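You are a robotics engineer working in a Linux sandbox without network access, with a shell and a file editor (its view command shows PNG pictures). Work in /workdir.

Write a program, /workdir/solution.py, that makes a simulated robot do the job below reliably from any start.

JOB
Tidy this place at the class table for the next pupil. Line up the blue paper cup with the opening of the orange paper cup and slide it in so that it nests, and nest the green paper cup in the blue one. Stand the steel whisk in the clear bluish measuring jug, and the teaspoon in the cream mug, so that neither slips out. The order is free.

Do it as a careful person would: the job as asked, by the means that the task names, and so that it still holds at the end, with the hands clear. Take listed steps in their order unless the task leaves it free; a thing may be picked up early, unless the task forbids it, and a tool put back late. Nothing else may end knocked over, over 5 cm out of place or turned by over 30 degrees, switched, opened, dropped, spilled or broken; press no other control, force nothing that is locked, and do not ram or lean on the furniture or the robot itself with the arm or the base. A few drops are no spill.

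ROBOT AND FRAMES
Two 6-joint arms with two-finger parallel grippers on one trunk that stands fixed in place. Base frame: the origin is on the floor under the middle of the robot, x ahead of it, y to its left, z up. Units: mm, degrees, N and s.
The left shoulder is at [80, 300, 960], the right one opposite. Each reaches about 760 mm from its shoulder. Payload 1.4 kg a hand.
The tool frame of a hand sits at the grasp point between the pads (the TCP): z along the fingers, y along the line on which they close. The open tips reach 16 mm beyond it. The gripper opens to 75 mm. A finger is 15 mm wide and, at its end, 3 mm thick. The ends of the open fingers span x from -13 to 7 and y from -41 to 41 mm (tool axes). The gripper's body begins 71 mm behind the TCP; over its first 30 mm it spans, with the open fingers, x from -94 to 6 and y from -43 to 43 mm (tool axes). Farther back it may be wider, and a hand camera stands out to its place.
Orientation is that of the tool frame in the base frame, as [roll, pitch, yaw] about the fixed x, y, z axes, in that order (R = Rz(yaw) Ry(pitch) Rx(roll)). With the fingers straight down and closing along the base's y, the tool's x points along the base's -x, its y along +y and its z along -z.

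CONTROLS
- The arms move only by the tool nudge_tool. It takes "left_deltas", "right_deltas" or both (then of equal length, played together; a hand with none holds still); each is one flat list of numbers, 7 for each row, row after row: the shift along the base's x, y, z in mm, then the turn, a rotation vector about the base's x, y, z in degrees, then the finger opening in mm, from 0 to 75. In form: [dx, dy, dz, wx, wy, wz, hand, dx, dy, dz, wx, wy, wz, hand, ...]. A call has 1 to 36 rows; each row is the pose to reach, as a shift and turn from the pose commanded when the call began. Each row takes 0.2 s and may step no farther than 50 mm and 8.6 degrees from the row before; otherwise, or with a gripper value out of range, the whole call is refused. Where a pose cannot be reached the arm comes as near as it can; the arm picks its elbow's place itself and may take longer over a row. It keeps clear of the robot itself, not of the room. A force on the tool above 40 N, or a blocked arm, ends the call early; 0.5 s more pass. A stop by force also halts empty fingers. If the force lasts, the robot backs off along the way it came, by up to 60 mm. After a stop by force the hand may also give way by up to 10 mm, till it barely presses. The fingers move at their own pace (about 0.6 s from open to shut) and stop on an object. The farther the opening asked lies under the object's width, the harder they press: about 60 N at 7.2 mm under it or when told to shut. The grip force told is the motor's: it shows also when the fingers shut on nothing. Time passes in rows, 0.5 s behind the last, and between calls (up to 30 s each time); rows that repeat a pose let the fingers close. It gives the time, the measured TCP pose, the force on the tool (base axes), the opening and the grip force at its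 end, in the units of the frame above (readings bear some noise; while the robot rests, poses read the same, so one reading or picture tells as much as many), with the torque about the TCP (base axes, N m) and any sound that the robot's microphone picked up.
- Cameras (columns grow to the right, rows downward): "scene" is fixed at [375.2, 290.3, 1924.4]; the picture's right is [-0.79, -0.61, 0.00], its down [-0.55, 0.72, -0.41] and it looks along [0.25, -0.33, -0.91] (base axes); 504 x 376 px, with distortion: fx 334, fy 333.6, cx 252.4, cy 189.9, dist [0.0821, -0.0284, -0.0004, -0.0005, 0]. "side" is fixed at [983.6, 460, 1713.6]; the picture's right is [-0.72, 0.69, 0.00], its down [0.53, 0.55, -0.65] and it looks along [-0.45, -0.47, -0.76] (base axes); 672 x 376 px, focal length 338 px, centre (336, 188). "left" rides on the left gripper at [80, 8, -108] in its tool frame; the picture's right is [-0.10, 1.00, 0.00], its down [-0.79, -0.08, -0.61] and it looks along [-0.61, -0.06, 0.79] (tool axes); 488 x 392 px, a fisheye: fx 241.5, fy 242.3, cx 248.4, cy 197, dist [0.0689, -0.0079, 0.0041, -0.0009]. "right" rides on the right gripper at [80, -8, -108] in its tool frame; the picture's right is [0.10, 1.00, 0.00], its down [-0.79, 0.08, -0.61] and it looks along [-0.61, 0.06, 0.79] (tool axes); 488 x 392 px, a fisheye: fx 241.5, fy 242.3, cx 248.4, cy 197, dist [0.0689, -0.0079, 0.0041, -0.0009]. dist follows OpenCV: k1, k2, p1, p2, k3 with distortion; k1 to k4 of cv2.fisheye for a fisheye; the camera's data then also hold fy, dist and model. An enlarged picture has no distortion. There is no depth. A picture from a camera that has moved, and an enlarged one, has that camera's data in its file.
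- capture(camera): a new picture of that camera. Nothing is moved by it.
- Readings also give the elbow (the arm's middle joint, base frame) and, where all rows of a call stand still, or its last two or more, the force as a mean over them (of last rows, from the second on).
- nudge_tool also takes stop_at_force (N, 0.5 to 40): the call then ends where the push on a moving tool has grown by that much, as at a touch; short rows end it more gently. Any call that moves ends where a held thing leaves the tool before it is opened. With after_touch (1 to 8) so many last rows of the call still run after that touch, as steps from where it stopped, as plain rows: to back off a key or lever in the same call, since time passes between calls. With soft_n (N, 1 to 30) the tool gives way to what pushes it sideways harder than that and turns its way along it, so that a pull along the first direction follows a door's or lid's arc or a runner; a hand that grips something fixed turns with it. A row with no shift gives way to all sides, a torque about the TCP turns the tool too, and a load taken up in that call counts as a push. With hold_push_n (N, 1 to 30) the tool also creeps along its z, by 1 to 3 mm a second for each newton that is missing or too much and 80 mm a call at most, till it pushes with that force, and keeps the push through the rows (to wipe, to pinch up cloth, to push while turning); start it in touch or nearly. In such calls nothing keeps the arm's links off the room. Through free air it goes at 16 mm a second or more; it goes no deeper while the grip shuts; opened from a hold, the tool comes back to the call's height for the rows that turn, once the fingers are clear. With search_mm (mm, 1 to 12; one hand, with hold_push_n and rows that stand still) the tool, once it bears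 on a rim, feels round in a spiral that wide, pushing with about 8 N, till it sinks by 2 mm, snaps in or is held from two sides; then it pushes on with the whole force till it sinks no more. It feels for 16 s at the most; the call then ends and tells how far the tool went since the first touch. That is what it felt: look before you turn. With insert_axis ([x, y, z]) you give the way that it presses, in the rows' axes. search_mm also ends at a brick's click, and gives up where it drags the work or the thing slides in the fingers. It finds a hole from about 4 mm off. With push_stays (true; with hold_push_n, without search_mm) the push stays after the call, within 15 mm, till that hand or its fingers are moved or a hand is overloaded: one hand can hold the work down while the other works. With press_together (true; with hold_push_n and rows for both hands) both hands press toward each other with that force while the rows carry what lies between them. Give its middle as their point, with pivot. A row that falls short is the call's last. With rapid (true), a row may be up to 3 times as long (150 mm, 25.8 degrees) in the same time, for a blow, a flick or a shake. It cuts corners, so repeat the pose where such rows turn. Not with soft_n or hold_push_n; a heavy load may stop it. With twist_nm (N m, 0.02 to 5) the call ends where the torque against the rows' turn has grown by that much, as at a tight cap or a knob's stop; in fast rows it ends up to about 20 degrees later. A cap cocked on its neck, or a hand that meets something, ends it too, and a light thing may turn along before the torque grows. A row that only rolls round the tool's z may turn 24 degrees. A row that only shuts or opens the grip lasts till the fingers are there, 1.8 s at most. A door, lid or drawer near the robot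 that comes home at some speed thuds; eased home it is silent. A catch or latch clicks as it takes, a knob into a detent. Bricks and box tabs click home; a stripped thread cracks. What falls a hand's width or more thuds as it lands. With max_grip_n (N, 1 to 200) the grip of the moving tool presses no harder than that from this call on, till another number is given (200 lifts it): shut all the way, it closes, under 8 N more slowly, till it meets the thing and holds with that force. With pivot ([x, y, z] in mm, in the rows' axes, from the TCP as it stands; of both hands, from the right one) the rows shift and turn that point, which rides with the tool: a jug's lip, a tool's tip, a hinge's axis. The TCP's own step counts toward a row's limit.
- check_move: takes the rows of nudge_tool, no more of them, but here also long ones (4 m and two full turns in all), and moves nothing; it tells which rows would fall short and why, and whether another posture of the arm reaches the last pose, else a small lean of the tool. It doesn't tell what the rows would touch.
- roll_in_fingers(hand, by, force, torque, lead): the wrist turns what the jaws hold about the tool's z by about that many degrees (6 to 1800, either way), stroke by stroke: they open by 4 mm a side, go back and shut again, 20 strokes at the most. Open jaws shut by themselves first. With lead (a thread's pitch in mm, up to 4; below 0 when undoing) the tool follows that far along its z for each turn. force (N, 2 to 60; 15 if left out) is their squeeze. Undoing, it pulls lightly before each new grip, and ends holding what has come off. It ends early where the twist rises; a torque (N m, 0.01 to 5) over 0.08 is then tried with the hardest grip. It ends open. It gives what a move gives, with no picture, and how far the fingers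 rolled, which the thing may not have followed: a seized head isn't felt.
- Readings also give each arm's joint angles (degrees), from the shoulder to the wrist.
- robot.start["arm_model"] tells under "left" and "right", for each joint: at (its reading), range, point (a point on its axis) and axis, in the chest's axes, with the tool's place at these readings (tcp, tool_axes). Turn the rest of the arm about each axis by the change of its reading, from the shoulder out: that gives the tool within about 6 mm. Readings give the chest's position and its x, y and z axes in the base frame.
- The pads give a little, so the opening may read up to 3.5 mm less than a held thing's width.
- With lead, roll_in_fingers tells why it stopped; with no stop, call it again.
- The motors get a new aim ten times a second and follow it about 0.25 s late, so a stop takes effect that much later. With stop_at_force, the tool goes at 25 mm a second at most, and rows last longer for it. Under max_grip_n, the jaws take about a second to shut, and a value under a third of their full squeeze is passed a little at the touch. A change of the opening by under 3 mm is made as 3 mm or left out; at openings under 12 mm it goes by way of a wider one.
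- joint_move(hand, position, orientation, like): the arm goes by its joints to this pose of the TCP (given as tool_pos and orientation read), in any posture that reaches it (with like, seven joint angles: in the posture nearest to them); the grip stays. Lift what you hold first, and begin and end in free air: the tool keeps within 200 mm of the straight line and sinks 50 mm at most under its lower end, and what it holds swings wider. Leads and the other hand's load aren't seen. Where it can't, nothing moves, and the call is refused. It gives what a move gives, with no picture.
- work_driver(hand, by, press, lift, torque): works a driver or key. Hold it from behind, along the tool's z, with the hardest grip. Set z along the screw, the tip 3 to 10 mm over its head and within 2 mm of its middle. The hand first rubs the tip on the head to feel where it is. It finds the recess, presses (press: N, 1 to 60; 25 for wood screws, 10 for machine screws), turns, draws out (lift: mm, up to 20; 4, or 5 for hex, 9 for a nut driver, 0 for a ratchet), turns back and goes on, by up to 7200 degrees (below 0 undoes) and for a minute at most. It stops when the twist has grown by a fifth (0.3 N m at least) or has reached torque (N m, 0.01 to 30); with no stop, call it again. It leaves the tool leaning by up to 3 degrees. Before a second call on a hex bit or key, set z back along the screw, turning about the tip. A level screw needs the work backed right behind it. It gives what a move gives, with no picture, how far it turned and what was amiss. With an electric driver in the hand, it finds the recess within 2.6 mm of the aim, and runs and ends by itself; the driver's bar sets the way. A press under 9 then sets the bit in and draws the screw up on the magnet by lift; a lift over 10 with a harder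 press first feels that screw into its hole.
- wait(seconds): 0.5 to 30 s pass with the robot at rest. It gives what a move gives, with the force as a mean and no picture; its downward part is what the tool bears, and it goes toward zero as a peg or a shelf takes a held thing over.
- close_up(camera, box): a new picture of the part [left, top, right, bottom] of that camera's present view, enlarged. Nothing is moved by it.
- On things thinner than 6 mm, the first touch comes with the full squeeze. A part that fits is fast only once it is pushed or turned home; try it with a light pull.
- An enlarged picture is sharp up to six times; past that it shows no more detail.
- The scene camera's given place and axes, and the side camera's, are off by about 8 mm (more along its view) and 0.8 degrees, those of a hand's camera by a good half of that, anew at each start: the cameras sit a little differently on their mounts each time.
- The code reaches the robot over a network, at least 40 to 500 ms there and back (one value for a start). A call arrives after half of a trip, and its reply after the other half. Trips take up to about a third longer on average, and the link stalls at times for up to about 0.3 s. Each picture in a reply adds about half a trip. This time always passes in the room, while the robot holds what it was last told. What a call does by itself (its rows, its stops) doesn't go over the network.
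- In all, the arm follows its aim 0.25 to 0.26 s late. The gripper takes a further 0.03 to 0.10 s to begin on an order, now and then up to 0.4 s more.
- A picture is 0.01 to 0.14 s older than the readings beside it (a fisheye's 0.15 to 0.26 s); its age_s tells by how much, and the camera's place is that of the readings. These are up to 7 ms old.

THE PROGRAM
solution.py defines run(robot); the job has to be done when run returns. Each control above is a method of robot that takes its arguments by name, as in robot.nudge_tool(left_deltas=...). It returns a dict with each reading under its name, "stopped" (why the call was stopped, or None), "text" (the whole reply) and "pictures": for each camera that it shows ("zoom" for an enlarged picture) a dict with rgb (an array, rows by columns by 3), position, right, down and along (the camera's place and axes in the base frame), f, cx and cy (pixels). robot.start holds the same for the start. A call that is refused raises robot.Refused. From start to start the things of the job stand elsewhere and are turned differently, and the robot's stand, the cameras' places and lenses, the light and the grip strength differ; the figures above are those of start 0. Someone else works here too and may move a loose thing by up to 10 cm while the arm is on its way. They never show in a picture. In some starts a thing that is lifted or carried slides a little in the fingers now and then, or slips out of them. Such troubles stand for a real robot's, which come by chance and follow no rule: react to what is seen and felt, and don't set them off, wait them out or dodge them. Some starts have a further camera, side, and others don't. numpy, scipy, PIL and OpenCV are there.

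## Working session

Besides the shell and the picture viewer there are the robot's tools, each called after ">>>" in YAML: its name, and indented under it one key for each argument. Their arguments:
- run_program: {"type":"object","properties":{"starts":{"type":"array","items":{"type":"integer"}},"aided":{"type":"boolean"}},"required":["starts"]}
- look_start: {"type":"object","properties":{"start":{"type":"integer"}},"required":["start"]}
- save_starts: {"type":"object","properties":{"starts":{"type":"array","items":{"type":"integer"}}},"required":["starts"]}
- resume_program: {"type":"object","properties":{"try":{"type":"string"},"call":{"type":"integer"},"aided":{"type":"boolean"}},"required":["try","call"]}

Start 0 reads:
time_s: 0.0
left_tool_pos: [397.0, 301.4, 885.8]
left_orientation: [-179.9, 0.0, -180.0]
left_ft_force: [0.0, 0.2, 0.2]
left_wrist_torque: [0.0, -0.01, 0.04]
left_grip_width: 75.0
left_gripper_force: 0.1
left_joint angles: [-0.2, 26.7, 0.0, 93.1, 60.2, 89.9, -0.3]
left_elbow: [199.0, 301.0, 1196.0]
right_tool_pos: [307.1, -300.0, 884.4]
right_orientation: [179.5, 0.4, -179.8]
right_ft_force: [0.0, -0.7, -0.1]
right_wrist_torque: [0.04, -0.02, -0.01]
right_grip_width: 75.0
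right_gripper_force: 0.0
right_joint angles: [-0.2, 7.9, 0.0, 118.3, 53.4, 89.5, -0.4]
right_elbow: [115.8, -300.0, 1221.0]
chest position: [-0.2, -0.0, 960.2]
chest axes: [[1.0, 0.0, 0.0], [0.0, 1.0, 0.0], [0.0, 0.0, 1.0]]
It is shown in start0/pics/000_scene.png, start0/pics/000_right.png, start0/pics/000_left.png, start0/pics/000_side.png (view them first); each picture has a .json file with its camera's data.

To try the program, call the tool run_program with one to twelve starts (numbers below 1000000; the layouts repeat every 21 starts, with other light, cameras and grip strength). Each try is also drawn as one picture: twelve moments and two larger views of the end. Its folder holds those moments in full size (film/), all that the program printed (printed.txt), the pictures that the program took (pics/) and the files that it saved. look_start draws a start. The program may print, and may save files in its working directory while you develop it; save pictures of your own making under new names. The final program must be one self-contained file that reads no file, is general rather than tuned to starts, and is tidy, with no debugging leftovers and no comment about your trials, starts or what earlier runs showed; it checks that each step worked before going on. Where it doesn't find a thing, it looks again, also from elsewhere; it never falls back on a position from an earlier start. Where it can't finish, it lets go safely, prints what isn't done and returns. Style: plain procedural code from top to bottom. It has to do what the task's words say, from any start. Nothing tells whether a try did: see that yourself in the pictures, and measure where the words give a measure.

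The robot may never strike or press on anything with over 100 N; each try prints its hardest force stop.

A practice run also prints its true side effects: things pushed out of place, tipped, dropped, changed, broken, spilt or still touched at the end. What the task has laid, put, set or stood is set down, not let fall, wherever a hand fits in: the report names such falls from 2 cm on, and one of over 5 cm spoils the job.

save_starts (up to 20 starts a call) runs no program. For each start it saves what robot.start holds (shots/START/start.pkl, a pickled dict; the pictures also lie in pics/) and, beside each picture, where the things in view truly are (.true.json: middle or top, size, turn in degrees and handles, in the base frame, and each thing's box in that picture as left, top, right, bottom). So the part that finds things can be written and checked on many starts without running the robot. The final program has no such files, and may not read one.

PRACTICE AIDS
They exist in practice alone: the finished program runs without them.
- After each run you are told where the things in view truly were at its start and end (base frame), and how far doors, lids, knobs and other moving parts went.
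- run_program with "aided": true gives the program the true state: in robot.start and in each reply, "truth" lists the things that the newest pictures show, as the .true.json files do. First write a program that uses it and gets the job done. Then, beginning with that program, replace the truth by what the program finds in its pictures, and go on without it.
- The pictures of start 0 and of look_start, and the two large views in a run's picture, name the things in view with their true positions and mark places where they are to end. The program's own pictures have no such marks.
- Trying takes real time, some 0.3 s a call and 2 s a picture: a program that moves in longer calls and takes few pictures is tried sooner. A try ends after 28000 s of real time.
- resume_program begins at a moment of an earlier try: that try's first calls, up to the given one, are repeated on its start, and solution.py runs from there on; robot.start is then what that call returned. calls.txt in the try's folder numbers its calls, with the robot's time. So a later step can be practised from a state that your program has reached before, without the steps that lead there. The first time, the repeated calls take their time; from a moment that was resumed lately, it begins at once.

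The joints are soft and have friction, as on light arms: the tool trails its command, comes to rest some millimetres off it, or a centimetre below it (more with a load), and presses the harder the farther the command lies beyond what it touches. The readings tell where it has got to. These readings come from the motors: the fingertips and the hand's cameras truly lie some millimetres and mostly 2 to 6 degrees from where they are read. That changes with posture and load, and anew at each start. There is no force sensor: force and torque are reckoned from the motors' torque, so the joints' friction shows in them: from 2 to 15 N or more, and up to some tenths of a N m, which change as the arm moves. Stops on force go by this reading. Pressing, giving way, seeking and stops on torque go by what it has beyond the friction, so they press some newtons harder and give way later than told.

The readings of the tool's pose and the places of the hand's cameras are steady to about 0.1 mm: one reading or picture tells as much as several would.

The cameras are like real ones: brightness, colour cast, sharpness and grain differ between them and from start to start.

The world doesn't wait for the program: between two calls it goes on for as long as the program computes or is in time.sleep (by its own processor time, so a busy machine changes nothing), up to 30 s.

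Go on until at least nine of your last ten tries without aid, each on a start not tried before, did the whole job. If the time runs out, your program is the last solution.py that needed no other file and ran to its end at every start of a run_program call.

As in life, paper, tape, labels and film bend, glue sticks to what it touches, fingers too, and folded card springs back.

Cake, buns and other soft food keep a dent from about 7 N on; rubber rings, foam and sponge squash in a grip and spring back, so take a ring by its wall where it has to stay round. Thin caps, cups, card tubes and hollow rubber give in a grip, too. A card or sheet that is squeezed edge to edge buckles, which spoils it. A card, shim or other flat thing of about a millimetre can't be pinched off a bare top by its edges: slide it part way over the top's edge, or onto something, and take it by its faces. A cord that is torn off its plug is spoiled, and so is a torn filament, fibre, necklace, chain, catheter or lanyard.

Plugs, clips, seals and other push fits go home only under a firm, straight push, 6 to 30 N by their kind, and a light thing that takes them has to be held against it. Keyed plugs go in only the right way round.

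```bash
cd /workdir; ls -laR . | head -50; cat start0/pics/*.json; nproc; free -g; python3 -c "import cv2, scipy, numpy; print(cv2.__version__, scipy.__version__, numpy.__version__)"; pip list 2>/dev/null
```

```text
.:
total 16
drwxr-xr-x  4 agent agent 4096 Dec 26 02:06 .
drwxr-xr-x 22 root  root  4096 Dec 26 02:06 ..
drwxr-xr-x  2 agent agent 4096 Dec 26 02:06 pics
drwxr-xr-x  3 agent agent 4096 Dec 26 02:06 start0

./pics:
total 8
drwxr-xr-x 2 agent agent 4096 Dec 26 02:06 .
drwxr-xr-x 4 agent agent 4096 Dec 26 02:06 ..

./start0:
total 12
drwxr-xr-x 3 agent agent 4096 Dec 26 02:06 .
drwxr-xr-x 4 agent agent 4096 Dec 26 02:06 ..
drwxr-xr-x 2 agent agent 4096 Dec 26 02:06 pics

./start0/pics:
total 1348
drwxr-xr-x 2 agent agent   4096 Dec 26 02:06 .
drwxr-xr-x 3 agent agent   4096 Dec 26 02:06 ..
-rw-r--r-- 1 agent agent    274 Jan  1  1970 000_left.json
-rw-r--r-- 1 agent agent 289379 Jan  1  1970 000_left.png
-rw-r--r-- 1 agent agent    271 Jan  1  1970 000_right.json
-rw-r--r-- 1 agent agent 298162 Jan  1  1970 000_right.png
-rw-r--r-- 1 agent agent    275 Jan  1  1970 000_scene.json
-rw-r--r-- 1 agent agent 341174 Jan  1  1970 000_scene.png
-rw-r--r-- 1 agent agent    194 Jan  1  1970 000_side.json
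-rw-r--r-- 1 agent agent 420397 Jan  1  1970 000_side.png
{"position": [317.4, 310.6, 994.0], "right": [0.0985, 0.9951, -0.0006], "down": [0.7867, -0.0775, 0.6124], "along": [0.6094, -0.0608, -0.7906], "f": 241.5, "cx": 248.4, "cy": 197.0, "fy": 242.3, "dist": [0.0689, -0.0079, 0.0041, -0.0009], "model": "fisheye", "age_s": 0.196}{"position": [226.0, -308.4, 991.8], "right": [-0.0999, 0.995, 0.0089], "down": [0.7826, 0.0731, 0.6183], "along": [0.6146, 0.0687, -0.7858], "f": 241.5, "cx": 248.4, "cy": 197.0, "fy": 242.3, "dist": [0.0689, -0.0079, 0.0041, -0.0009], "model": "fisheye", "age_s": 0.21}{"position": [375.2, 290.3, 1924.4], "right": [-0.7935, -0.6085, 0.0], "down": [-0.554, 0.7223, -0.4139], "along": [0.2519, -0.3285, -0.9103], "f": 334.0, "cx": 252.4, "cy": 189.9, "fy": 333.6, "dist": [0.0821, -0.0284, -0.0004, -0.0005, 0], "model": "radial", "age_s": 0.11}{"position": [983.6, 460.0, 1713.6], "right": [-0.721, 0.693, 0.0], "down": [0.5288, 0.5502, -0.6463], "along": [-0.4478, -0.4659, -0.7631], "f": 337.8, "cx": 336.0, "cy": 188.0, "age_s": 0.068}2
               total        used        free      shared  buff/cache   available
Mem:               3           0           3           0           0           3
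Swap:              0           0           0
4.12.0 1.16.1 2.3.5
```

View /workdir/start0/pics/000_scene.png

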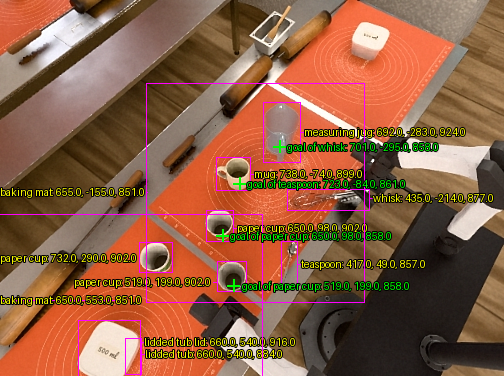

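View /workdir/start0/pics/000_side.png

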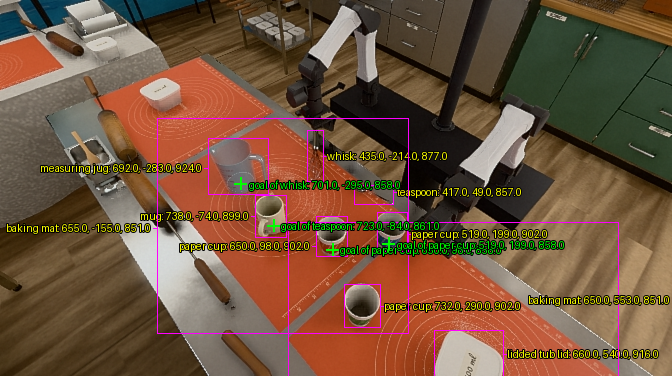

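View /workdir/start0/pics/000_left.png

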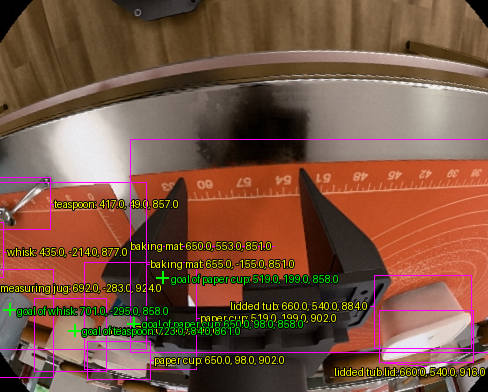

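View /workdir/start0/pics/000_right.png

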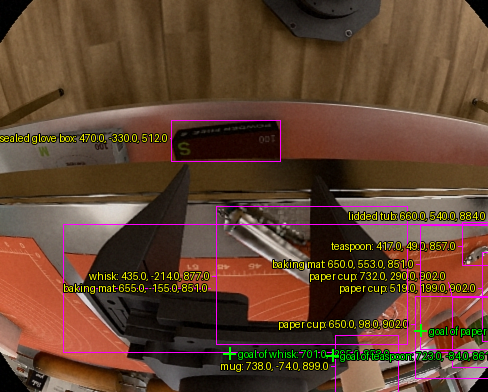

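>>> save_starts:
  starts: [0,1,2,3,4,5,6,7,8,9,10,11,12,13,14,15,16,17,18,19]

```text
shots/0: start.pkl, pics/000_scene.true.json, pics/000_right.true.json, pics/000_left.true.json, pics/000_side.true.json
shots/1: start.pkl, pics/000_scene.true.json, pics/000_right.true.json, pics/000_left.true.json, pics/000_side.true.json
shots/2: start.pkl, pics/000_scene.true.json, pics/000_right.true.json, pics/000_left.true.json, pics/000_side.true.json
shots/3: start.pkl, pics/000_scene.true.json, pics/000_right.true.json, pics/000_left.true.json, pics/000_side.true.json
shots/4: start.pkl, pics/000_scene.true.json, pics/000_right.true.json, pics/000_left.true.json, pics/000_side.true.json
shots/5: start.pkl, pics/000_scene.true.json, pics/000_right.true.json, pics/000_left.true.json, pics/000_side.true.json
shots/6: start.pkl, pics/000_scene.true.json, pics/000_right.true.json, pics/000_left.true.json, pics/000_side.true.json
shots/7: start.pkl, pics/000_scene.true.json, pics/000_right.true.json, pics/000_left.true.json, pics/000_side.true.json
shots/8: start.pkl, pics/000_scene.true.json, pics/000_right.true.json, pics/000_left.true.json, pics/000_side.true.json
shots/9: start.pkl, pics/000_scene.true.json, pics/000_right.true.json, pics/000_left.true.json, pics/000_side.true.json
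shots/10: start.pkl, pics/000_scene.true.json, pics/000_right.true.json, pics/000_left.true.json, pics/000_side.true.json
shots/11: start.pkl, pics/000_scene.true.json, pics/000_right.true.json, pics/000_left.true.json, pics/000_side.true.json
shots/12: start.pkl, pics/000_scene.true.json, pics/000_right.true.json, pics/000_left.true.json, pics/000_side.true.json
shots/13: start.pkl, pics/000_scene.true.json, pics/000_right.true.json, pics/000_left.true.json, pics/000_side.true.json
shots/14: start.pkl, pics/000_scene.true.json, pics/000_right.true.json, pics/000_left.true.json, pics/000_side.true.json
shots/15: start.pkl, pics/000_scene.true.json, pics/000_right.true.json, pics/000_left.true.json, pics/000_side.true.json
shots/16: start.pkl, pics/000_scene.true.json, pics/000_right.true.json, pics/000_left.true.json, pics/000_side.true.json
shots/17: start.pkl, pics/000_scene.true.json, pics/000_right.true.json, pics/000_left.true.json, pics/000_side.true.json
shots/18: start.pkl, pics/000_scene.true.json, pics/000_right.true.json, pics/000_left.true.json, pics/000_side.true.json
shots/19: start.pkl, pics/000_scene.true.json, pics/000_right.true.json, pics/000_left.true.json, pics/000_side.true.json
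```

```bash
cd /workdir; ls shots; ls -R shots/0; cat shots/0/pics/*scene.true.json
```

```text
0
1
10
11
12
13
14
15
16
17
18
19
2
3
4
5
6
7
8
9
shots/0:
pics
start.pkl

shots/0/pics:
000_left.json
000_left.png
000_left.true.json
000_right.json
000_right.png
000_right.true.json
000_scene.json
000_scene.png
000_scene.true.json
000_side.json
000_side.png
000_side.true.json
{"time_s": 0.0, "things": [{"name": "paper cup", "centre": [519.0, 199.0, 902.0], "size": [82.0, 78.0, 100.0], "yaw": -97.0, "tilt": 0, "foot_top_z": [851.0, 952.0], "box": [217, 261, 246, 291]}, {"name": "paper cup", "centre": [650.0, 98.0, 902.0], "size": [82.0, 78.0, 100.0], "yaw": 20.0, "tilt": 0, "foot_top_z": [851.0, 952.0], "box": [206, 210, 233, 241]}, {"name": "paper cup", "centre": [732.0, 290.0, 902.0], "size": [82.0, 78.0, 100.0], "yaw": -148.0, "tilt": 0, "foot_top_z": [851.0, 952.0], "box": [139, 242, 172, 272]}, {"name": "whisk", "centre": [435.0, -214.0, 877.0], "size": [289.0, 56.0, 53.0], "yaw": 48.0, "tilt": 1, "foot_top_z": [850.0, 905.0], "handles": [[383.0, -275.0, 864.0]], "box": [287, 189, 369, 210]}, {"name": "measuring jug", "centre": [692.0, -283.0, 924.0], "size": [173.0, 120.0, 145.0], "yaw": 127.0, "tilt": 0, "foot_top_z": [851.0, 996.0], "handles": [[644.0, -219.0, 931.0]], "box": [263, 102, 300, 162]}, {"name": "teaspoon", "centre": [417.0, 49.0, 857.0], "size": [140.0, 29.0, 14.0], "yaw": -71.0, "tilt": 8, "foot_top_z": [848.0, 866.0], "handles": [[411.0, 67.0, 857.0]], "box": [281, 241, 297, 285]}, {"name": "mug", "centre": [738.0, -74.0, 899.0], "size": [116.0, 78.0, 95.0], "yaw": 31.0, "tilt": 0, "foot_top_z": [851.0, 946.0], "handles": [[784.0, -47.0, 907.0]], "box": [216, 157, 250, 190]}, {"name": "lidded tub", "centre": [660.0, 540.0, 884.0], "size": [122.0, 122.0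, 65.0], "yaw": -164.0, "tilt": 0, "foot_top_z": [851.0, 917.0], "box": [125, 338, 141, 374]}, {"name": "lidded tub lid", "centre": [660.0, 540.0, 916.0], "size": [130.0, 130.0, 10.0], "yaw": -164.0, "tilt": 0, "foot_top_z": [911.0, 920.0], "box": [78, 320, 140, 383]}, {"name": "baking mat", "centre": [650.0, 553.0, 851.0], "corners": [[400.0, 208.0, 851.0], [900.0, 208.0, 851.0], [900.0, 898.0, 851.0], [400.0, 898.0, 851.0]], "top_z": 851.0, "own_corners": [[400.0, 898.0, 851.0], [400.0, 208.0, 851.0], [900.0, 208.0, 851.0], [900.0, 898.0, 851.0]], "lies_open": 1.0, "box": [-10, 214, 262, 386]}, {"name": "baking mat", "centre": [655.0, -155.0, 851.0], "corners": [[405.0, -495.0, 851.0], [905.0, -495.0, 851.0], [905.0, 185.0, 851.0], [405.0, 185.0, 851.0]], "top_z": 851.0, "own_corners": [[405.0, 185.0, 851.0], [405.0, -495.0, 851.0], [905.0, -495.0, 851.0], [905.0, 185.0, 851.0]], "lies_open": 1.0, "box": [146, 83, 364, 302]}, {"name": "sealed glove box", "centre": [470.0, -330.0, 512.0], "size": [220.0, 115.0, 65.0], "yaw": -85.0, "tilt": 0, "foot_top_z": [480.0, 545.0]}]}
```

```bash
cd /workdir; cat > tools_list.py <<'E'
import json,pickle,glob,sys
for s in range(20):
    d=pickle.load(open(f'shots/{s}/start.pkl','rb'))
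    if s==0:
        for k,v in d.items():
            if k!='pictures': print(k,v)
        print({k:{kk:(vv if kk!='rgb' else vv.shape) for kk,vv in v.items()} for k,v in d['pictures'].items()})
    t=json.load(open(f'shots/{s}/pics/000_scene.true.json'))
    print('---',s,list(d['pictures']),d['left_tool_pos'],d['right_tool_pos'], 'scene', d['pictures']['scene']['position'], d['pictures']['scene']['f'], d['pictures']['scene']['rgb'].shape)
    for th in t['things']:
        if th['name'] in('paper cup','whisk','measuring jug','teaspoon','mug'):
            print('   ',th['name'],th['centre'],th['size'],th['yaw'],th['tilt'],th['foot_top_z'],th.get('handles'))
    print('    others:',[(th['name'],th['centre']) for th in t['things'] if th['name'] not in('paper cup','whisk','measuring jug','teaspoon','mug')])
E
python3 tools_list.py
```

```text
stopped None
text time_s: 0.0
left_tool_pos: [397.0, 301.4, 885.8]
left_orientation: [-179.9, 0.0, -180.0]
left_ft_force: [0.0, 0.2, 0.2]
left_wrist_torque: [0.0, -0.01, 0.04]
left_grip_width: 75.0
left_gripper_force: 0.1
left_joint angles: [-0.2, 26.7, 0.0, 93.1, 60.2, 89.9, -0.3]
left_elbow: [199.0, 301.0, 1196.0]
right_tool_pos: [307.1, -300.0, 884.4]
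right_orientation: [179.5, 0.4, -179.8]
right_ft_force: [0.0, -0.7, -0.1]
right_wrist_torque: [0.04, -0.02, -0.01]
right_grip_width: 75.0
right_gripper_force: 0.0
right_joint angles: [-0.2, 7.9, 0.0, 118.3, 53.4, 89.5, -0.4]
right_elbow: [115.8, -300.0, 1221.0]
chest position: [-0.2, -0.0, 960.2]
chest axes: [[1.0, 0.0, 0.0], [0.0, 1.0, 0.0], [0.0, 0.0, 1.0]]
time_s 0.0
left_tool_pos [397.0, 301.4, 885.8]
left_orientation [-179.9, 0.0, -180.0]
left_ft_force [0.0, 0.2, 0.2]
left_wrist_torque [0.0, -0.01, 0.04]
left_grip_width 75.0
left_gripper_force 0.1
left_joint angles [-0.2, 26.7, 0.0, 93.1, 60.2, 89.9, -0.3]
left_elbow [199.0, 301.0, 1196.0]
right_tool_pos [307.1, -300.0, 884.4]
right_orientation [179.5, 0.4, -179.8]
right_ft_force [0.0, -0.7, -0.1]
right_wrist_torque [0.04, -0.02, -0.01]
right_grip_width 75.0
right_gripper_force 0.0
right_joint angles [-0.2, 7.9, 0.0, 118.3, 53.4, 89.5, -0.4]
right_elbow [115.8, -300.0, 1221.0]
chest position [-0.2, -0.0, 960.2]
chest axes [[1.0, 0.0, 0.0], [0.0, 1.0, 0.0], [0.0, 0.0, 1.0]]
arm_model {'left': {'at': [-0.25, 26.72, 0.0, 93.06, 60.22, 89.92, -0.27], 'range': [[-148.0, 173.0], [-88.0, 118.0], [0.0, 0.0], [2.0, 175.0], [-88.0, 88.0], [2.0, 178.0], [-118.0, 118.0]], 'point': [[60.0, 300.0, -40.9], [80.0, 300.1, 0.0], [80.0, 300.1, 0.0], [198.7, 300.6, 235.8], [441.2, 301.6, 166.2], [480.6, 301.8, 92.2], [441.1, 301.6, 56.9]], 'axis': [[0.0, 0.0, -1.0], [-0.0043, 1.0, 0.0], [0.0, 0.0, 0.0], [-0.0043, 1.0, 0.0], [-0.0043, 1.0, 0.0], [1.0, 0.0043, -0.0001], [0.0001, 0.0015, 1.0]], 'slides': [False, False, False, False, False, False, False], 'tcp': [397.1, 301.4, -74.1], 'tool_axes': [[-1.0, 0.0004, 0.0001], [0.0004, 1.0, -0.0015], [-0.0001, -0.0015, -1.0]]}, 'right': {'at': [-0.23, 7.92, 0.0, 118.28, 53.42, 89.51, -0.41], 'range':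 [[-148.0, 173.0], [-88.0, 118.0], [0.0, 0.0], [2.0, 175.0], [-88.0, 88.0], [2.0, 178.0], [-118.0, 118.0]], 'point': [[60.0, -300.0, -40.9], [80.0, -300.1, 0.0], [80.0, -300.1, 0.0], [116.4, -300.2, 261.5], [349.5, -301.1, 165.2], [389.5, -301.3, 91.5], [350.3, -300.9, 55.9]], 'axis': [[0.0, 0.0, 1.0], [0.004, 1.0, 0.0], [0.0, 0.0, 0.0], [0.004, 1.0, 0.0], [0.004, 1.0, 0.0], [-1.0, 0.004, -0.0068], [0.0068, 0.0086, -0.9999]], 'slides': [False, False, False, False, False, False, False], 'tcp': [307.2, -299.9, -75.4], 'tool_axes': [[-1.0, -0.0031, -0.0068], [-0.0032, 1.0, 0.0085], [0.0068, 0.0086, -0.9999]]}}
{'scene': {'position': array([ 375.2,  290.3, 1924.4]), 'right': array([-0.7935, -0.6085,  0.    ]), 'down': array([-0.554 ,  0.7223, -0.4139]), 'along': array([ 0.2519, -0.3285, -0.9103]), 'f': 334.0, 'cx': 252.4, 'cy': 189.9, 'fy': 333.6, 'dist': array([ 0.0821, -0.0284, -0.0004, -0.0005,  0.    ]), 'model': 'radial', 'age_s': 0.11, 'rgb': (376, 504, 3)}, 'right': {'position': array([ 226. , -308.4,  991.8]), 'right': array([-0.0999,  0.995 ,  0.0089]), 'down': array([0.7826, 0.0731, 0.6183]), 'along': array([ 0.6146,  0.0687, -0.7858]), 'f': 241.5, 'cx': 248.4, 'cy': 197.0, 'fy': 242.3, 'dist': array([ 0.0689, -0.0079,  0.0041, -0.0009]), 'model': 'fisheye', 'age_s': 0.21, 'rgb': (392, 488, 3)}, 'left': {'position': array([317.4, 310.6, 994. ]), 'right': array([ 9.850e-02,  9.951e-01, -6.000e-04]), 'down': array([ 0.7867, -0.0775,  0.6124]), 'along': array([ 0.6094, -0.0608, -0.7906]), 'f': 241.5, 'cx': 248.4, 'cy': 197.0, 'fy': 242.3, 'dist': array([ 0.0689, -0.0079,  0.0041, -0.0009]), 'model': 'fisheye', 'age_s': 0.196, 'rgb': (392, 488, 3)}, 'side': {'position': array([ 983.6,  460. , 1713.6]), 'right': array([-0.721,  0.693,  0.   ]), 'down': array([ 0.5288,  0.5502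, -0.6463]), 'along': array([-0.4478, -0.4659, -0.7631]), 'f': 337.8, 'cx': 336.0, 'cy': 188.0, 'age_s': 0.068, 'rgb': (376, 672, 3)}}
--- 0 ['scene', 'right', 'left', 'side'] [397.0, 301.4, 885.8] [307.1, -300.0, 884.4] scene [ 375.2  290.3 1924.4] 334.0 (376, 504, 3)
    paper cup [519.0, 199.0, 902.0] [82.0, 78.0, 100.0] -97.0 0 [851.0, 952.0] None
    paper cup [650.0, 98.0, 902.0] [82.0, 78.0, 100.0] 20.0 0 [851.0, 952.0] None
    paper cup [732.0, 290.0, 902.0] [82.0, 78.0, 100.0] -148.0 0 [851.0, 952.0] None
    whisk [435.0, -214.0, 877.0] [289.0, 56.0, 53.0] 48.0 1 [850.0, 905.0] [[383.0, -275.0, 864.0]]
    measuring jug [692.0, -283.0, 924.0] [173.0, 120.0, 145.0] 127.0 0 [851.0, 996.0] [[644.0, -219.0, 931.0]]
    teaspoon [417.0, 49.0, 857.0] [140.0, 29.0, 14.0] -71.0 8 [848.0, 866.0] [[411.0, 67.0, 857.0]]
    mug [738.0, -74.0, 899.0] [116.0, 78.0, 95.0] 31.0 0 [851.0, 946.0] [[784.0, -47.0, 907.0]]
    others: [('lidded tub', [660.0, 540.0, 884.0]), ('lidded tub lid', [660.0, 540.0, 916.0]), ('baking mat', [650.0, 553.0, 851.0]), ('baking mat', [655.0, -155.0, 851.0]), ('sealed glove box', [470.0, -330.0, 512.0])]
--- 1 ['scene', 'right', 'left', 'side'] [397.7, 297.9, 886.0] [398.0, -300.4, 885.1] scene [ 298.3  195.7 1894.2] 350.7 (376, 504, 3)
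    paper cup [549.0, 99.0, 902.0] [82.0, 78.0, 100.0] -180.0 0 [851.0, 952.0] None
    paper cup [652.0, 0.0, 902.0] [82.0, 78.0, 100.0] 175.0 0 [851.0, 952.0] None
    paper cup [700.0, 150.0, 902.0] [82.0, 78.0, 100.0] 180.0 0 [851.0, 952.0] None
    whisk [550.0, -270.0, 877.0] [289.0, 56.0, 53.0] -89.0 3 [849.0, 905.0] [[548.0, -190.0, 864.0]]
    measuring jug [705.0, -301.0, 924.0] [173.0, 120.0, 145.0] -179.0 0 [851.0, 996.0] [[625.0, -302.0, 931.0]]
    teaspoon [551.0, -81.0, 858.0] [140.0, 29.0, 14.0] -180.0 9 [849.0, 868.0] [[570.0, -81.0, 858.0]]
    mug [702.0, -130.0, 899.0] [116.0, 78.0, 95.0] 180.0 0 [851.0, 946.0] [[648.0, -130.0, 907.0]]
    others: [('baking mat', [705.0, -255.0, 851.0]), ('baking mat', [700.0, 453.0, 851.0]), ('lidded tub', [710.0, 440.0, 884.0]), ('lidded tub lid', [710.0, 440.0, 916.0]), ('sealed glove box', [520.0, -430.0, 512.0])]
--- 2 ['scene', 'right', 'left', 'side'] [375.4, 408.0, 890.2] [396.5, -302.8, 884.3] scene [ 734.2  -98.3 1961.7] 355.1 (376, 504, 3)
    paper cup [430.0, 211.0, 902.0] [82.0, 78.0, 100.0] -174.0 0 [851.0, 952.0] None
    paper cup [712.0, 145.0, 902.0] [82.0, 78.0, 100.0] 153.0 0 [851.0, 952.0] None
    paper cup [609.0, 290.0, 902.0] [82.0, 78.0, 100.0] 110.0 0 [851.0, 952.0] None
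    whisk [526.0, -254.0, 877.0] [289.0, 56.0, 53.0] 85.0 3 [848.0, 905.0] [[523.0, -334.0, 864.0]]
    measuring jug [702.0, -199.0, 924.0] [173.0, 120.0, 145.0] -144.0 0 [851.0, 996.0] [[637.0, -246.0, 931.0]]
    teaspoon [463.0, -5.0, 858.0] [140.0, 29.0, 14.0] 33.0 9 [849.0, 867.0] [[447.0, -16.0, 858.0]]
    mug [742.0, -26.0, 899.0] [116.0, 78.0, 95.0] -95.0 0 [851.0, 946.0] [[738.0, -79.0, 907.0]]
    others: [('baking mat', [655.0, -155.0, 851.0]), ('baking mat', [650.0, 553.0, 851.0]), ('lidded tub', [660.0, 540.0, 884.0]), ('lidded tub lid', [660.0, 540.0, 916.0]), ('sealed glove box', [470.0, -330.0, 512.0])]
--- 3 ['scene', 'right', 'left', 'side'] [495.9, 301.1, 884.8] [396.0, -302.2, 884.1] scene [ 493.3  163.1 2031.1] 335.5 (376, 504, 3)
    paper cup [398.0, 211.0, 902.0] [82.0, 78.0, 100.0] -50.0 3 [849.0, 954.0] None
    paper cup [641.0, 99.0, 902.0] [82.0, 78.0, 100.0] -110.0 0 [851.0, 952.0] None
    paper cup [776.0, 288.0, 902.0] [82.0, 78.0, 100.0] -167.0 0 [851.0, 952.0] None
    whisk [483.0, -260.0, 877.0] [289.0, 56.0, 53.0] 75.0 2 [849.0, 905.0] [[465.0, -338.0, 864.0]]
    measuring jug [696.0, -294.0, 924.0] [173.0, 120.0, 145.0] 102.0 0 [851.0, 996.0] [[680.0, -215.0, 931.0]]
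    teaspoon [432.0, 59.0, 858.0] [140.0, 29.0, 14.0] 137.0 17 [846.0, 870.0] [[446.0, 46.0, 858.0]]
    mug [612.0, -29.0, 899.0] [116.0, 78.0, 95.0] -16.0 0 [851.0, 946.0] [[664.0, -43.0, 907.0]]
    others: [('lidded tub', [660.0, 540.0, 884.0]), ('lidded tub lid', [660.0, 540.0, 916.0]), ('baking mat', [650.0, 553.0, 851.0]), ('baking mat', [655.0, -155.0, 851.0])]
--- 4 ['scene', 'right', 'left', 'side'] [397.7, 299.7, 885.8] [399.2, -300.6, 884.6] scene [ 764.9   14.4 1959.1] 446.3 (376, 504, 3)
    paper cup [549.0, 49.0, 902.0] [82.0, 78.0, 100.0] -180.0 0 [851.0, 952.0] None
    paper cup [652.0, -50.0, 902.0] [82.0, 78.0, 100.0] 175.0 0 [851.0, 952.0] None
    paper cup [700.0, 100.0, 902.0] [82.0, 78.0, 100.0] 180.0 0 [851.0, 952.0] None
    whisk [550.0, -320.0, 877.0] [289.0, 56.0, 53.0] -89.0 3 [849.0, 905.0] [[548.0, -240.0, 864.0]]
    measuring jug [705.0, -351.0, 924.0] [173.0, 120.0, 145.0] -179.0 0 [851.0, 996.0] [[625.0, -352.0, 931.0]]
    teaspoon [551.0, -131.0, 858.0] [140.0, 29.0, 14.0] -180.0 9 [849.0, 868.0] [[570.0, -131.0, 858.0]]
    mug [702.0, -180.0, 899.0] [116.0, 78.0, 95.0] 180.0 0 [851.0, 946.0] [[648.0, -180.0, 907.0]]
    others: [('baking mat', [705.0, -305.0, 851.0]), ('baking mat', [700.0, 403.0, 851.0]), ('lidded tub', [710.0, 390.0, 884.0]), ('lidded tub lid', [710.0, 390.0, 916.0]), ('sealed glove box', [520.0, -480.0, 512.0])]
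--- 5 ['scene', 'right', 'left', 'side'] [398.1, 300.0, 886.4] [305.9, -302.3, 884.3] scene [ 523.4  245.6 1947. ] 376.2 (376, 504, 3)
    paper cup [446.0, -2.0, 902.0] [82.0, 78.0, 100.0] 2.0 0 [851.0, 952.0] None
    paper cup [568.0, 43.0, 902.0] [82.0, 78.0, 100.0] 47.0 0 [851.0, 952.0] None
    paper cup [609.0, 193.0, 902.0] [82.0, 78.0, 100.0] 167.0 0 [851.0, 952.0] None
    whisk [361.0, -291.0, 877.0] [289.0, 56.0, 53.0] -71.0 1 [849.0, 904.0] [[333.0, -216.0, 864.0]]
    measuring jug [730.0, -321.0, 924.0] [173.0, 120.0, 145.0] 51.0 0 [851.0, 996.0] [[780.0, -259.0, 931.0]]
    teaspoon [362.0, -102.0, 858.0] [140.0, 29.0, 14.0] 174.0 13 [846.0, 869.0] [[381.0, -104.0, 858.0]]
    mug [737.0, -127.0, 899.0] [116.0, 78.0, 95.0] -141.0 0 [851.0, 946.0] [[695.0, -161.0, 907.0]]
    others: [('lidded tub', [610.0, 440.0, 884.0]), ('lidded tub lid', [610.0, 440.0, 916.0]), ('baking mat', [600.0, 453.0, 851.0]), ('baking mat', [605.0, -255.0, 851.0]), ('sealed glove box', [420.0, -430.0, 512.0])]
--- 6 ['scene', 'right', 'left', 'side'] [398.2, 303.0, 884.7] [396.8, -302.5, 884.2] scene [ 286.  -106.9 1907.8] 498.0 (376, 504, 3)
    paper cup [549.0, 149.0, 902.0] [82.0, 78.0, 100.0] -180.0 0 [851.0, 952.0] None
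    paper cup [652.0, 50.0, 902.0] [82.0, 78.0, 100.0] 175.0 0 [851.0, 952.0] None
    paper cup [700.0, 200.0, 902.0] [82.0, 78.0, 100.0] 180.0 0 [851.0, 952.0] None
    whisk [550.0, -220.0, 877.0] [289.0, 56.0, 53.0] -89.0 3 [849.0, 905.0] [[548.0, -140.0, 864.0]]
    measuring jug [705.0, -251.0, 924.0] [173.0, 120.0, 145.0] -179.0 0 [851.0, 996.0] [[625.0, -252.0, 931.0]]
    teaspoon [551.0, -31.0, 858.0] [140.0, 29.0, 14.0] -180.0 9 [849.0, 868.0] [[570.0, -31.0, 858.0]]
    mug [702.0, -80.0, 899.0] [116.0, 78.0, 95.0] 180.0 0 [851.0, 946.0] [[648.0, -80.0, 907.0]]
    others: [('baking mat', [705.0, -205.0, 851.0]), ('baking mat', [700.0, 503.0, 851.0]), ('lidded tub', [710.0, 490.0, 884.0]), ('lidded tub lid', [710.0, 490.0, 916.0]), ('sealed glove box', [520.0, -380.0, 512.0])]
--- 7 ['scene', 'right', 'left', 'side'] [396.8, 302.2, 884.8] [397.9, -302.6, 883.0] scene [ 541.1 -101.2 1949.2] 376.6 (376, 504, 3)
    paper cup [549.0, 149.0, 902.0] [82.0, 78.0, 100.0] -180.0 0 [851.0, 952.0] None
    paper cup [652.0, 50.0, 902.0] [82.0, 78.0, 100.0] 175.0 0 [851.0, 952.0] None
    paper cup [700.0, 200.0, 902.0] [82.0, 78.0, 100.0] 180.0 0 [851.0, 952.0] None
    whisk [550.0, -220.0, 877.0] [289.0, 56.0, 53.0] -89.0 3 [849.0, 905.0] [[548.0, -140.0, 864.0]]
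    measuring jug [705.0, -251.0, 924.0] [173.0, 120.0, 145.0] -179.0 0 [851.0, 996.0] [[625.0, -252.0, 931.0]]
    teaspoon [551.0, -31.0, 858.0] [140.0, 29.0, 14.0] -180.0 9 [849.0, 868.0] [[570.0, -31.0, 858.0]]
    mug [702.0, -80.0, 899.0] [116.0, 78.0, 95.0] 180.0 0 [851.0, 946.0] [[648.0, -80.0, 907.0]]
    others: [('baking mat', [705.0, -205.0, 851.0]), ('baking mat', [700.0, 503.0, 851.0]), ('lidded tub', [710.0, 490.0, 884.0]), ('lidded tub lid', [710.0, 490.0, 916.0]), ('sealed glove box', [520.0, -380.0, 512.0])]
--- 8 ['scene', 'right', 'left', 'side'] [496.7, 296.4, 886.3] [398.1, -300.4, 884.6] scene [ 571.5 -132.7 1954.7] 362.5 (376, 504, 3)
    paper cup [442.0, 292.0, 901.0] [82.0, 78.0, 100.0] 178.0 2 [849.0, 953.0] None
    paper cup [684.0, 149.0, 902.0] [82.0, 78.0, 100.0] 0.0 0 [851.0, 952.0] None
    paper cup [648.0, 346.0, 902.0] [82.0, 78.0, 100.0] 77.0 0 [851.0, 952.0] None
    whisk [468.0, -193.0, 877.0] [289.0, 56.0, 53.0] -98.0 0 [850.0, 904.0] [[478.0, -113.0, 864.0]]
    measuring jug [788.0, -177.0, 924.0] [173.0, 120.0, 145.0] 51.0 0 [851.0, 996.0] [[838.0, -114.0, 931.0]]
    teaspoon [506.0, 43.0, 858.0] [140.0, 29.0, 14.0] 137.0 3 [849.0, 866.0] [[520.0, 30.0, 858.0]]
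    mug [741.0, 23.0, 899.0] [116.0, 78.0, 95.0] 156.0 0 [851.0, 946.0] [[692.0, 45.0, 907.0]]
    others: [('lidded tub', [710.0, 590.0, 884.0]), ('lidded tub lid', [710.0, 590.0, 916.0]), ('baking mat', [705.0, -105.0, 851.0]), ('baking mat', [700.0, 603.0, 851.0]), ('sealed glove box', [520.0, -280.0, 512.0])]
--- 9 ['scene', 'right', 'left', 'side'] [497.5, 299.2, 884.0] [397.5, -302.7, 884.4] scene [ 249.4   62.3 1959. ] 322.2 (376, 504, 3)
    paper cup [397.0, 231.0, 901.0] [82.0, 78.0, 100.0] -85.0 3 [849.0, 954.0] None
    paper cup [622.0, 102.0, 902.0] [82.0, 78.0, 100.0] 65.0 0 [851.0, 952.0] None
    paper cup [740.0, 249.0, 902.0] [82.0, 78.0, 100.0] 9.0 0 [851.0, 952.0] None
    whisk [422.0, -147.0, 877.0] [289.0, 56.0, 53.0] -55.0 0 [850.0, 903.0] [[374.0, -83.0, 864.0]]
    measuring jug [701.0, -197.0, 924.0] [173.0, 120.0, 145.0] 99.0 0 [851.0, 996.0] [[688.0, -118.0, 931.0]]
    teaspoon [458.0, 107.0, 858.0] [140.0, 29.0, 14.0] -160.0 8 [849.0, 867.0] [[477.0, 114.0, 858.0]]
    mug [668.0, -28.0, 899.0] [116.0, 78.0, 95.0] 165.0 0 [851.0, 946.0] [[616.0, -14.0, 907.0]]
    others: [('lidded tub', [660.0, 540.0, 884.0]), ('lidded tub lid', [660.0, 540.0, 916.0]), ('baking mat', [655.0, -155.0, 851.0]), ('baking mat', [650.0, 553.0, 851.0])]
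--- 10 ['scene', 'right', 'left', 'side'] [396.6, 299.5, 885.5] [398.0, -301.2, 885.2] scene [ 126.8   20.  1859.9] 385.3 (376, 504, 3)
    paper cup [449.0, 149.0, 902.0] [82.0, 78.0, 100.0] -180.0 0 [851.0, 952.0] None
    paper cup [552.0, 50.0, 902.0] [82.0, 78.0, 100.0] 175.0 0 [851.0, 952.0] None
    paper cup [600.0, 200.0, 902.0] [82.0, 78.0, 100.0] 180.0 0 [851.0, 952.0] None
    whisk [450.0, -220.0, 877.0] [289.0, 56.0, 53.0] -89.0 3 [849.0, 905.0] [[448.0, -140.0, 864.0]]
    measuring jug [605.0, -251.0, 924.0] [173.0, 120.0, 145.0] -179.0 0 [851.0, 996.0] [[525.0, -252.0, 931.0]]
    teaspoon [451.0, -31.0, 858.0] [140.0, 29.0, 14.0] -180.0 9 [849.0, 868.0] [[470.0, -31.0, 858.0]]
    mug [602.0, -80.0, 899.0] [116.0, 78.0, 95.0] 180.0 0 [851.0, 946.0] [[548.0, -80.0, 907.0]]
    others: [('baking mat', [605.0, -205.0, 851.0]), ('lidded tub', [610.0, 490.0, 884.0]), ('lidded tub lid', [610.0, 490.0, 916.0]), ('baking mat', [600.0, 503.0, 851.0])]
--- 11 ['scene', 'right', 'left', 'side'] [397.0, 300.8, 884.7] [397.1, -299.4, 884.0] scene [ 747.5  158.5 1890.8] 388.0 (376, 504, 3)
    paper cup [549.0, 199.0, 902.0] [82.0, 78.0, 100.0] -180.0 0 [851.0, 952.0] None
    paper cup [652.0, 100.0, 902.0] [82.0, 78.0, 100.0] 175.0 0 [851.0, 952.0] None
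    paper cup [700.0, 250.0, 902.0] [82.0, 78.0, 100.0] 180.0 0 [851.0, 952.0] None
    whisk [550.0, -170.0, 877.0] [289.0, 56.0, 53.0] -89.0 3 [849.0, 905.0] [[548.0, -90.0, 864.0]]
    measuring jug [705.0, -201.0, 924.0] [173.0, 120.0, 145.0] -179.0 0 [851.0, 996.0] [[625.0, -202.0, 931.0]]
    teaspoon [551.0, 19.0, 858.0] [140.0, 29.0, 14.0] -180.0 9 [849.0, 868.0] [[570.0, 19.0, 858.0]]
    mug [702.0, -30.0, 899.0] [116.0, 78.0, 95.0] 180.0 0 [851.0, 946.0] [[648.0, -30.0, 907.0]]
    others: [('baking mat', [705.0, -155.0, 851.0]), ('sealed glove box', [520.0, -330.0, 512.0]), ('lidded tub', [710.0, 540.0, 884.0]), ('lidded tub lid', [710.0, 540.0, 916.0]), ('baking mat', [700.0, 553.0, 851.0])]
--- 12 ['scene', 'right', 'left', 'side'] [306.8, 302.6, 885.1] [303.3, -299.8, 884.5] scene [ 528.3  214.9 1974.6] 343.4 (376, 504, 3)
    paper cup [477.0, 339.0, 902.0] [82.0, 78.0, 100.0] 105.0 0 [851.0, 952.0] None
    paper cup [602.0, 100.0, 902.0] [82.0, 78.0, 100.0] 179.0 0 [851.0, 952.0] None
    paper cup [668.0, 339.0, 902.0] [82.0, 78.0, 100.0] -23.0 0 [851.0, 952.0] None
    whisk [434.0, -221.0, 877.0] [289.0, 56.0, 53.0] 49.0 1 [850.0, 904.0] [[383.0, -283.0, 864.0]]
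    measuring jug [720.0, -200.0, 924.0] [173.0, 120.0, 145.0] 145.0 0 [851.0, 996.0] [[654.0, -154.0, 931.0]]
    teaspoon [429.0, 24.0, 858.0] [140.0, 29.0, 14.0] -156.0 13 [846.0, 869.0] [[446.0, 33.0, 858.0]]
    mug [737.0, 76.0, 899.0] [116.0, 78.0, 95.0] -26.0 0 [851.0, 946.0] [[785.0, 53.0, 907.0]]
    others: [('baking mat', [655.0, -155.0, 851.0]), ('sealed glove box', [470.0, -330.0, 512.0]), ('lidded tub', [660.0, 540.0, 884.0]), ('baking mat', [650.0, 553.0, 851.0]), ('lidded tub lid', [660.0, 540.0, 916.0])]
--- 13 ['scene', 'right', 'left', 'side'] [396.2, 302.7, 884.3] [396.3, -301.0, 884.2] scene [ 6.1710e+02 -1.9000e+00  1.9683e+03] 429.1 (376, 504, 3)
    paper cup [549.0, 99.0, 902.0] [82.0, 78.0, 100.0] -180.0 0 [851.0, 952.0] None
    paper cup [652.0, 0.0, 902.0] [82.0, 78.0, 100.0] 175.0 0 [851.0, 952.0] None
    paper cup [700.0, 150.0, 902.0] [82.0, 78.0, 100.0] 180.0 0 [851.0, 952.0] None
    whisk [550.0, -270.0, 877.0] [289.0, 56.0, 53.0] -89.0 3 [849.0, 905.0] [[548.0, -190.0, 864.0]]
    measuring jug [705.0, -301.0, 924.0] [173.0, 120.0, 145.0] -179.0 0 [851.0, 996.0] [[625.0, -302.0, 931.0]]
    teaspoon [551.0, -81.0, 858.0] [140.0, 29.0, 14.0] -180.0 9 [849.0, 868.0] [[570.0, -81.0, 858.0]]
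    mug [702.0, -130.0, 899.0] [116.0, 78.0, 95.0] 180.0 0 [851.0, 946.0] [[648.0, -130.0, 907.0]]
    others: [('baking mat', [705.0, -255.0, 851.0]), ('baking mat', [700.0, 453.0, 851.0]), ('lidded tub', [710.0, 440.0, 884.0]), ('lidded tub lid', [710.0, 440.0, 916.0]), ('sealed glove box', [520.0, -430.0, 512.0])]
--- 14 ['scene', 'right', 'left', 'side'] [398.4, 301.5, 885.6] [397.2, -301.6, 884.4] scene [ 459.4 -172.  1948.3] 462.8 (376, 504, 3)
    paper cup [499.0, 99.0, 902.0] [82.0, 78.0, 100.0] -180.0 0 [851.0, 952.0] None
    paper cup [602.0, 0.0, 902.0] [82.0, 78.0, 100.0] 175.0 0 [851.0, 952.0] None
    paper cup [650.0, 150.0, 902.0] [82.0, 78.0, 100.0] 180.0 0 [851.0, 952.0] None
    whisk [500.0, -270.0, 877.0] [289.0, 56.0, 53.0] -89.0 3 [849.0, 905.0] [[498.0, -190.0, 864.0]]
    measuring jug [655.0, -301.0, 924.0] [173.0, 120.0, 145.0] -179.0 0 [851.0, 996.0] [[575.0, -302.0, 931.0]]
    teaspoon [501.0, -81.0, 858.0] [140.0, 29.0, 14.0] -180.0 9 [849.0, 868.0] [[520.0, -81.0, 858.0]]
    mug [652.0, -130.0, 899.0] [116.0, 78.0, 95.0] 180.0 0 [851.0, 946.0] [[598.0, -130.0, 907.0]]
    others: [('baking mat', [655.0, -255.0, 851.0]), ('baking mat', [650.0, 453.0, 851.0]), ('lidded tub', [660.0, 440.0, 884.0]), ('lidded tub lid', [660.0, 440.0, 916.0])]
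--- 15 ['scene', 'right', 'left', 'side'] [276.8, 579.1, 886.4] [305.6, -302.0, 884.5] scene [ 690.3  329.9 2066.2] 393.3 (376, 504, 3)
    paper cup [526.0, 360.0, 902.0] [82.0, 78.0, 100.0] -179.0 0 [851.0, 952.0] None
    paper cup [731.0, 148.0, 902.0] [82.0, 78.0, 100.0] -115.0 0 [851.0, 952.0] None
    paper cup [746.0, 345.0, 902.0] [82.0, 78.0, 100.0] -16.0 0 [851.0, 952.0] None
    whisk [422.0, -195.0, 877.0] [289.0, 56.0, 53.0] -116.0 0 [850.0, 903.0] [[455.0, -122.0, 864.0]]
    measuring jug [714.0, -148.0, 924.0] [173.0, 120.0, 145.0] -176.0 0 [851.0, 996.0] [[633.0, -154.0, 931.0]]
    teaspoon [455.0, 111.0, 858.0] [140.0, 29.0, 14.0] -176.0 9 [849.0, 868.0] [[475.0, 112.0, 858.0]]
    mug [693.0, -20.0, 899.0] [116.0, 78.0, 95.0] 10.0 0 [851.0, 946.0] [[746.0, -10.0, 907.0]]
    others: [('baking mat', [650.0, 603.0, 851.0]), ('lidded tub', [660.0, 590.0, 884.0]), ('lidded tub lid', [660.0, 590.0, 916.0]), ('baking mat', [655.0, -105.0, 851.0]), ('sealed glove box', [470.0, -280.0, 512.0])]
--- 16 ['scene', 'right', 'left', 'side'] [399.3, 299.3, 885.7] [397.0, -302.7, 884.4] scene [ 584.2  336.7 2009. ] 278.0 (376, 504, 3)
    paper cup [385.0, 175.0, 901.0] [82.0, 78.0, 100.0] 32.0 2 [849.0, 953.0] None
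    paper cup [602.0, 99.0, 902.0] [82.0, 78.0, 100.0] 176.0 0 [851.0, 952.0] None
    paper cup [690.0, 380.0, 902.0] [82.0, 78.0, 100.0] -34.0 0 [851.0, 952.0] None
    whisk [471.0, -265.0, 877.0] [289.0, 56.0, 53.0] 72.0 1 [850.0, 904.0] [[448.0, -342.0, 864.0]]
    measuring jug [654.0, -353.0, 924.0] [173.0, 120.0, 145.0] -56.0 0 [851.0, 996.0] [[700.0, -419.0, 931.0]]
    teaspoon [551.0, -35.0, 858.0] [140.0, 29.0, 14.0] 171.0 3 [849.0, 866.0] [[570.0, -38.0, 858.0]]
    mug [710.0, -29.0, 899.0] [116.0, 78.0, 95.0] -40.0 0 [851.0, 946.0] [[751.0, -63.0, 907.0]]
    others: [('baking mat', [655.0, -155.0, 851.0]), ('lidded tub', [660.0, 540.0, 884.0]), ('lidded tub lid', [660.0, 540.0, 916.0]), ('baking mat', [650.0, 553.0, 851.0])]
--- 17 ['scene', 'right', 'left', 'side'] [397.2, 302.9, 885.8] [396.7, -297.4, 884.6] scene [ 608.4 -241.3 1930.2] 370.2 (376, 504, 3)
    paper cup [499.0, 99.0, 902.0] [82.0, 78.0, 100.0] -180.0 0 [851.0, 952.0] None
    paper cup [602.0, 0.0, 902.0] [82.0, 78.0, 100.0] 175.0 0 [851.0, 952.0] None
    paper cup [650.0, 150.0, 902.0] [82.0, 78.0, 100.0] 180.0 0 [851.0, 952.0] None
    whisk [500.0, -270.0, 877.0] [289.0, 56.0, 53.0] -89.0 3 [849.0, 905.0] [[498.0, -190.0, 864.0]]
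    measuring jug [655.0, -301.0, 924.0] [173.0, 120.0, 145.0] -179.0 0 [851.0, 996.0] [[575.0, -302.0, 931.0]]
    teaspoon [501.0, -81.0, 858.0] [140.0, 29.0, 14.0] -180.0 9 [849.0, 868.0] [[520.0, -81.0, 858.0]]
    mug [652.0, -130.0, 899.0] [116.0, 78.0, 95.0] 180.0 0 [851.0, 946.0] [[598.0, -130.0, 907.0]]
    others: [('baking mat', [655.0, -255.0, 851.0]), ('baking mat', [650.0, 453.0, 851.0]), ('lidded tub', [660.0, 440.0, 884.0]), ('lidded tub lid', [660.0, 440.0, 916.0])]
--- 18 ['scene', 'right', 'left', 'side'] [302.1, 297.7, 888.9] [397.5, -301.0, 884.6] scene [ 357.8   27.5 2008.6] 498.0 (376, 504, 3)
    paper cup [488.0, 294.0, 902.0] [82.0, 78.0, 100.0] 38.0 0 [851.0, 952.0] None
    paper cup [560.0, 102.0, 902.0] [82.0, 78.0, 100.0] -85.0 0 [851.0, 952.0] None
    paper cup [755.0, 295.0, 902.0] [82.0, 78.0, 100.0] 93.0 0 [851.0, 952.0] None
    whisk [476.0, -293.0, 877.0] [289.0, 56.0, 53.0] 68.0 3 [849.0, 905.0] [[447.0, -368.0, 864.0]]
    measuring jug [655.0, -200.0, 924.0] [173.0, 120.0, 145.0] -178.0 0 [851.0, 996.0] [[575.0, -203.0, 931.0]]
    teaspoon [410.0, 63.0, 858.0] [140.0, 29.0, 14.0] 95.0 6 [850.0, 867.0] [[412.0, 44.0, 858.0]]
    mug [696.0, -56.0, 899.0] [116.0, 78.0, 95.0] -94.0 0 [851.0, 946.0] [[692.0, -109.0, 907.0]]
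    others: [('baking mat', [655.0, -155.0, 851.0]), ('sealed glove box', [470.0, -330.0, 512.0]), ('lidded tub', [660.0, 540.0, 884.0]), ('baking mat', [650.0, 553.0, 851.0]), ('lidded tub lid', [660.0, 540.0, 916.0])]
--- 19 ['scene', 'right', 'left', 'side'] [495.6, 303.6, 883.9] [397.0, -302.7, 884.5] scene [ 398.6   84.2 2004.2] 234.5 (376, 504, 3)
    paper cup [394.0, 266.0, 901.0] [82.0, 78.0, 100.0] 96.0 2 [849.0, 953.0] None
    paper cup [520.0, 101.0, 902.0] [82.0, 78.0, 100.0] 102.0 0 [851.0, 952.0] None
    paper cup [764.0, 251.0, 902.0] [82.0, 78.0, 100.0] -77.0 0 [851.0, 952.0] None
    whisk [479.0, -259.0, 877.0] [289.0, 56.0, 53.0] -92.0 3 [848.0, 905.0] [[479.0, -179.0, 864.0]]
    measuring jug [712.0, -282.0, 924.0] [173.0, 120.0, 145.0] -122.0 0 [851.0, 996.0] [[669.0, -350.0, 931.0]]
    teaspoon [557.0, -66.0, 858.0] [140.0, 29.0, 14.0] -89.0 3 [849.0, 866.0] [[556.0, -47.0, 858.0]]
    mug [776.0, -25.0, 899.0] [116.0, 78.0, 95.0] -42.0 0 [851.0, 946.0] [[816.0, -60.0, 907.0]]
    others: [('lidded tub', [660.0, 540.0, 884.0]), ('lidded tub lid', [660.0, 540.0, 916.0]), ('baking mat', [650.0, 553.0, 851.0]), ('baking mat', [655.0, -155.0, 851.0])]
```

```bash
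cd /workdir; mkdir -p v; cat > mont.py <<'E'
import cv2,sys,numpy as np
def mont(files,out,cols,scale=1.0,labels=None):
    ims=[cv2.imread(f) if isinstance(f,str) else f for f in files]
    ims=[cv2.resize(i,None,fx=scale,fy=scale,interpolation=cv2.INTER_CUBIC if scale>1 else cv2.INTER_AREA) for i in ims]
    h=max(i.shape[0] for i in ims);w=max(i.shape[1] for i in ims)
    rows=(len(ims)+cols-1)//cols
    M=np.zeros((rows*h,cols*w,3),np.uint8)
    for k,i in enumerate(ims):
        i=i.copy()
        if labels: cv2.putText(i,str(labels[k]),(4,16),0,0.55,(0,255,255),2)
        M[k//cols*h:k//cols*h+i.shape[0],k%cols*w:k%cols*w+i.shape[1]]=i
    cv2.imwrite(out,M)
if __name__=='__main__':
    out=sys.argv[1];cols=int(sys.argv[2]);scale=float(sys.argv[3])
    mont(sys.argv[4:],out,cols,scale,[f.split('/')[-1][:-4] for f in sys.argv[4:]])
E
python3 -c "
from mont import *
mont([f'shots/{s}/pics/000_scene.png' for s in range(9)],'v/a.png',3,1.0,list(range(9)))
mont([f'shots/{s}/pics/000_scene.png' for s in range(9,20)],'v/b.png',4,1.0,list(range(9,20)))
"
```

```text
(no output)
```

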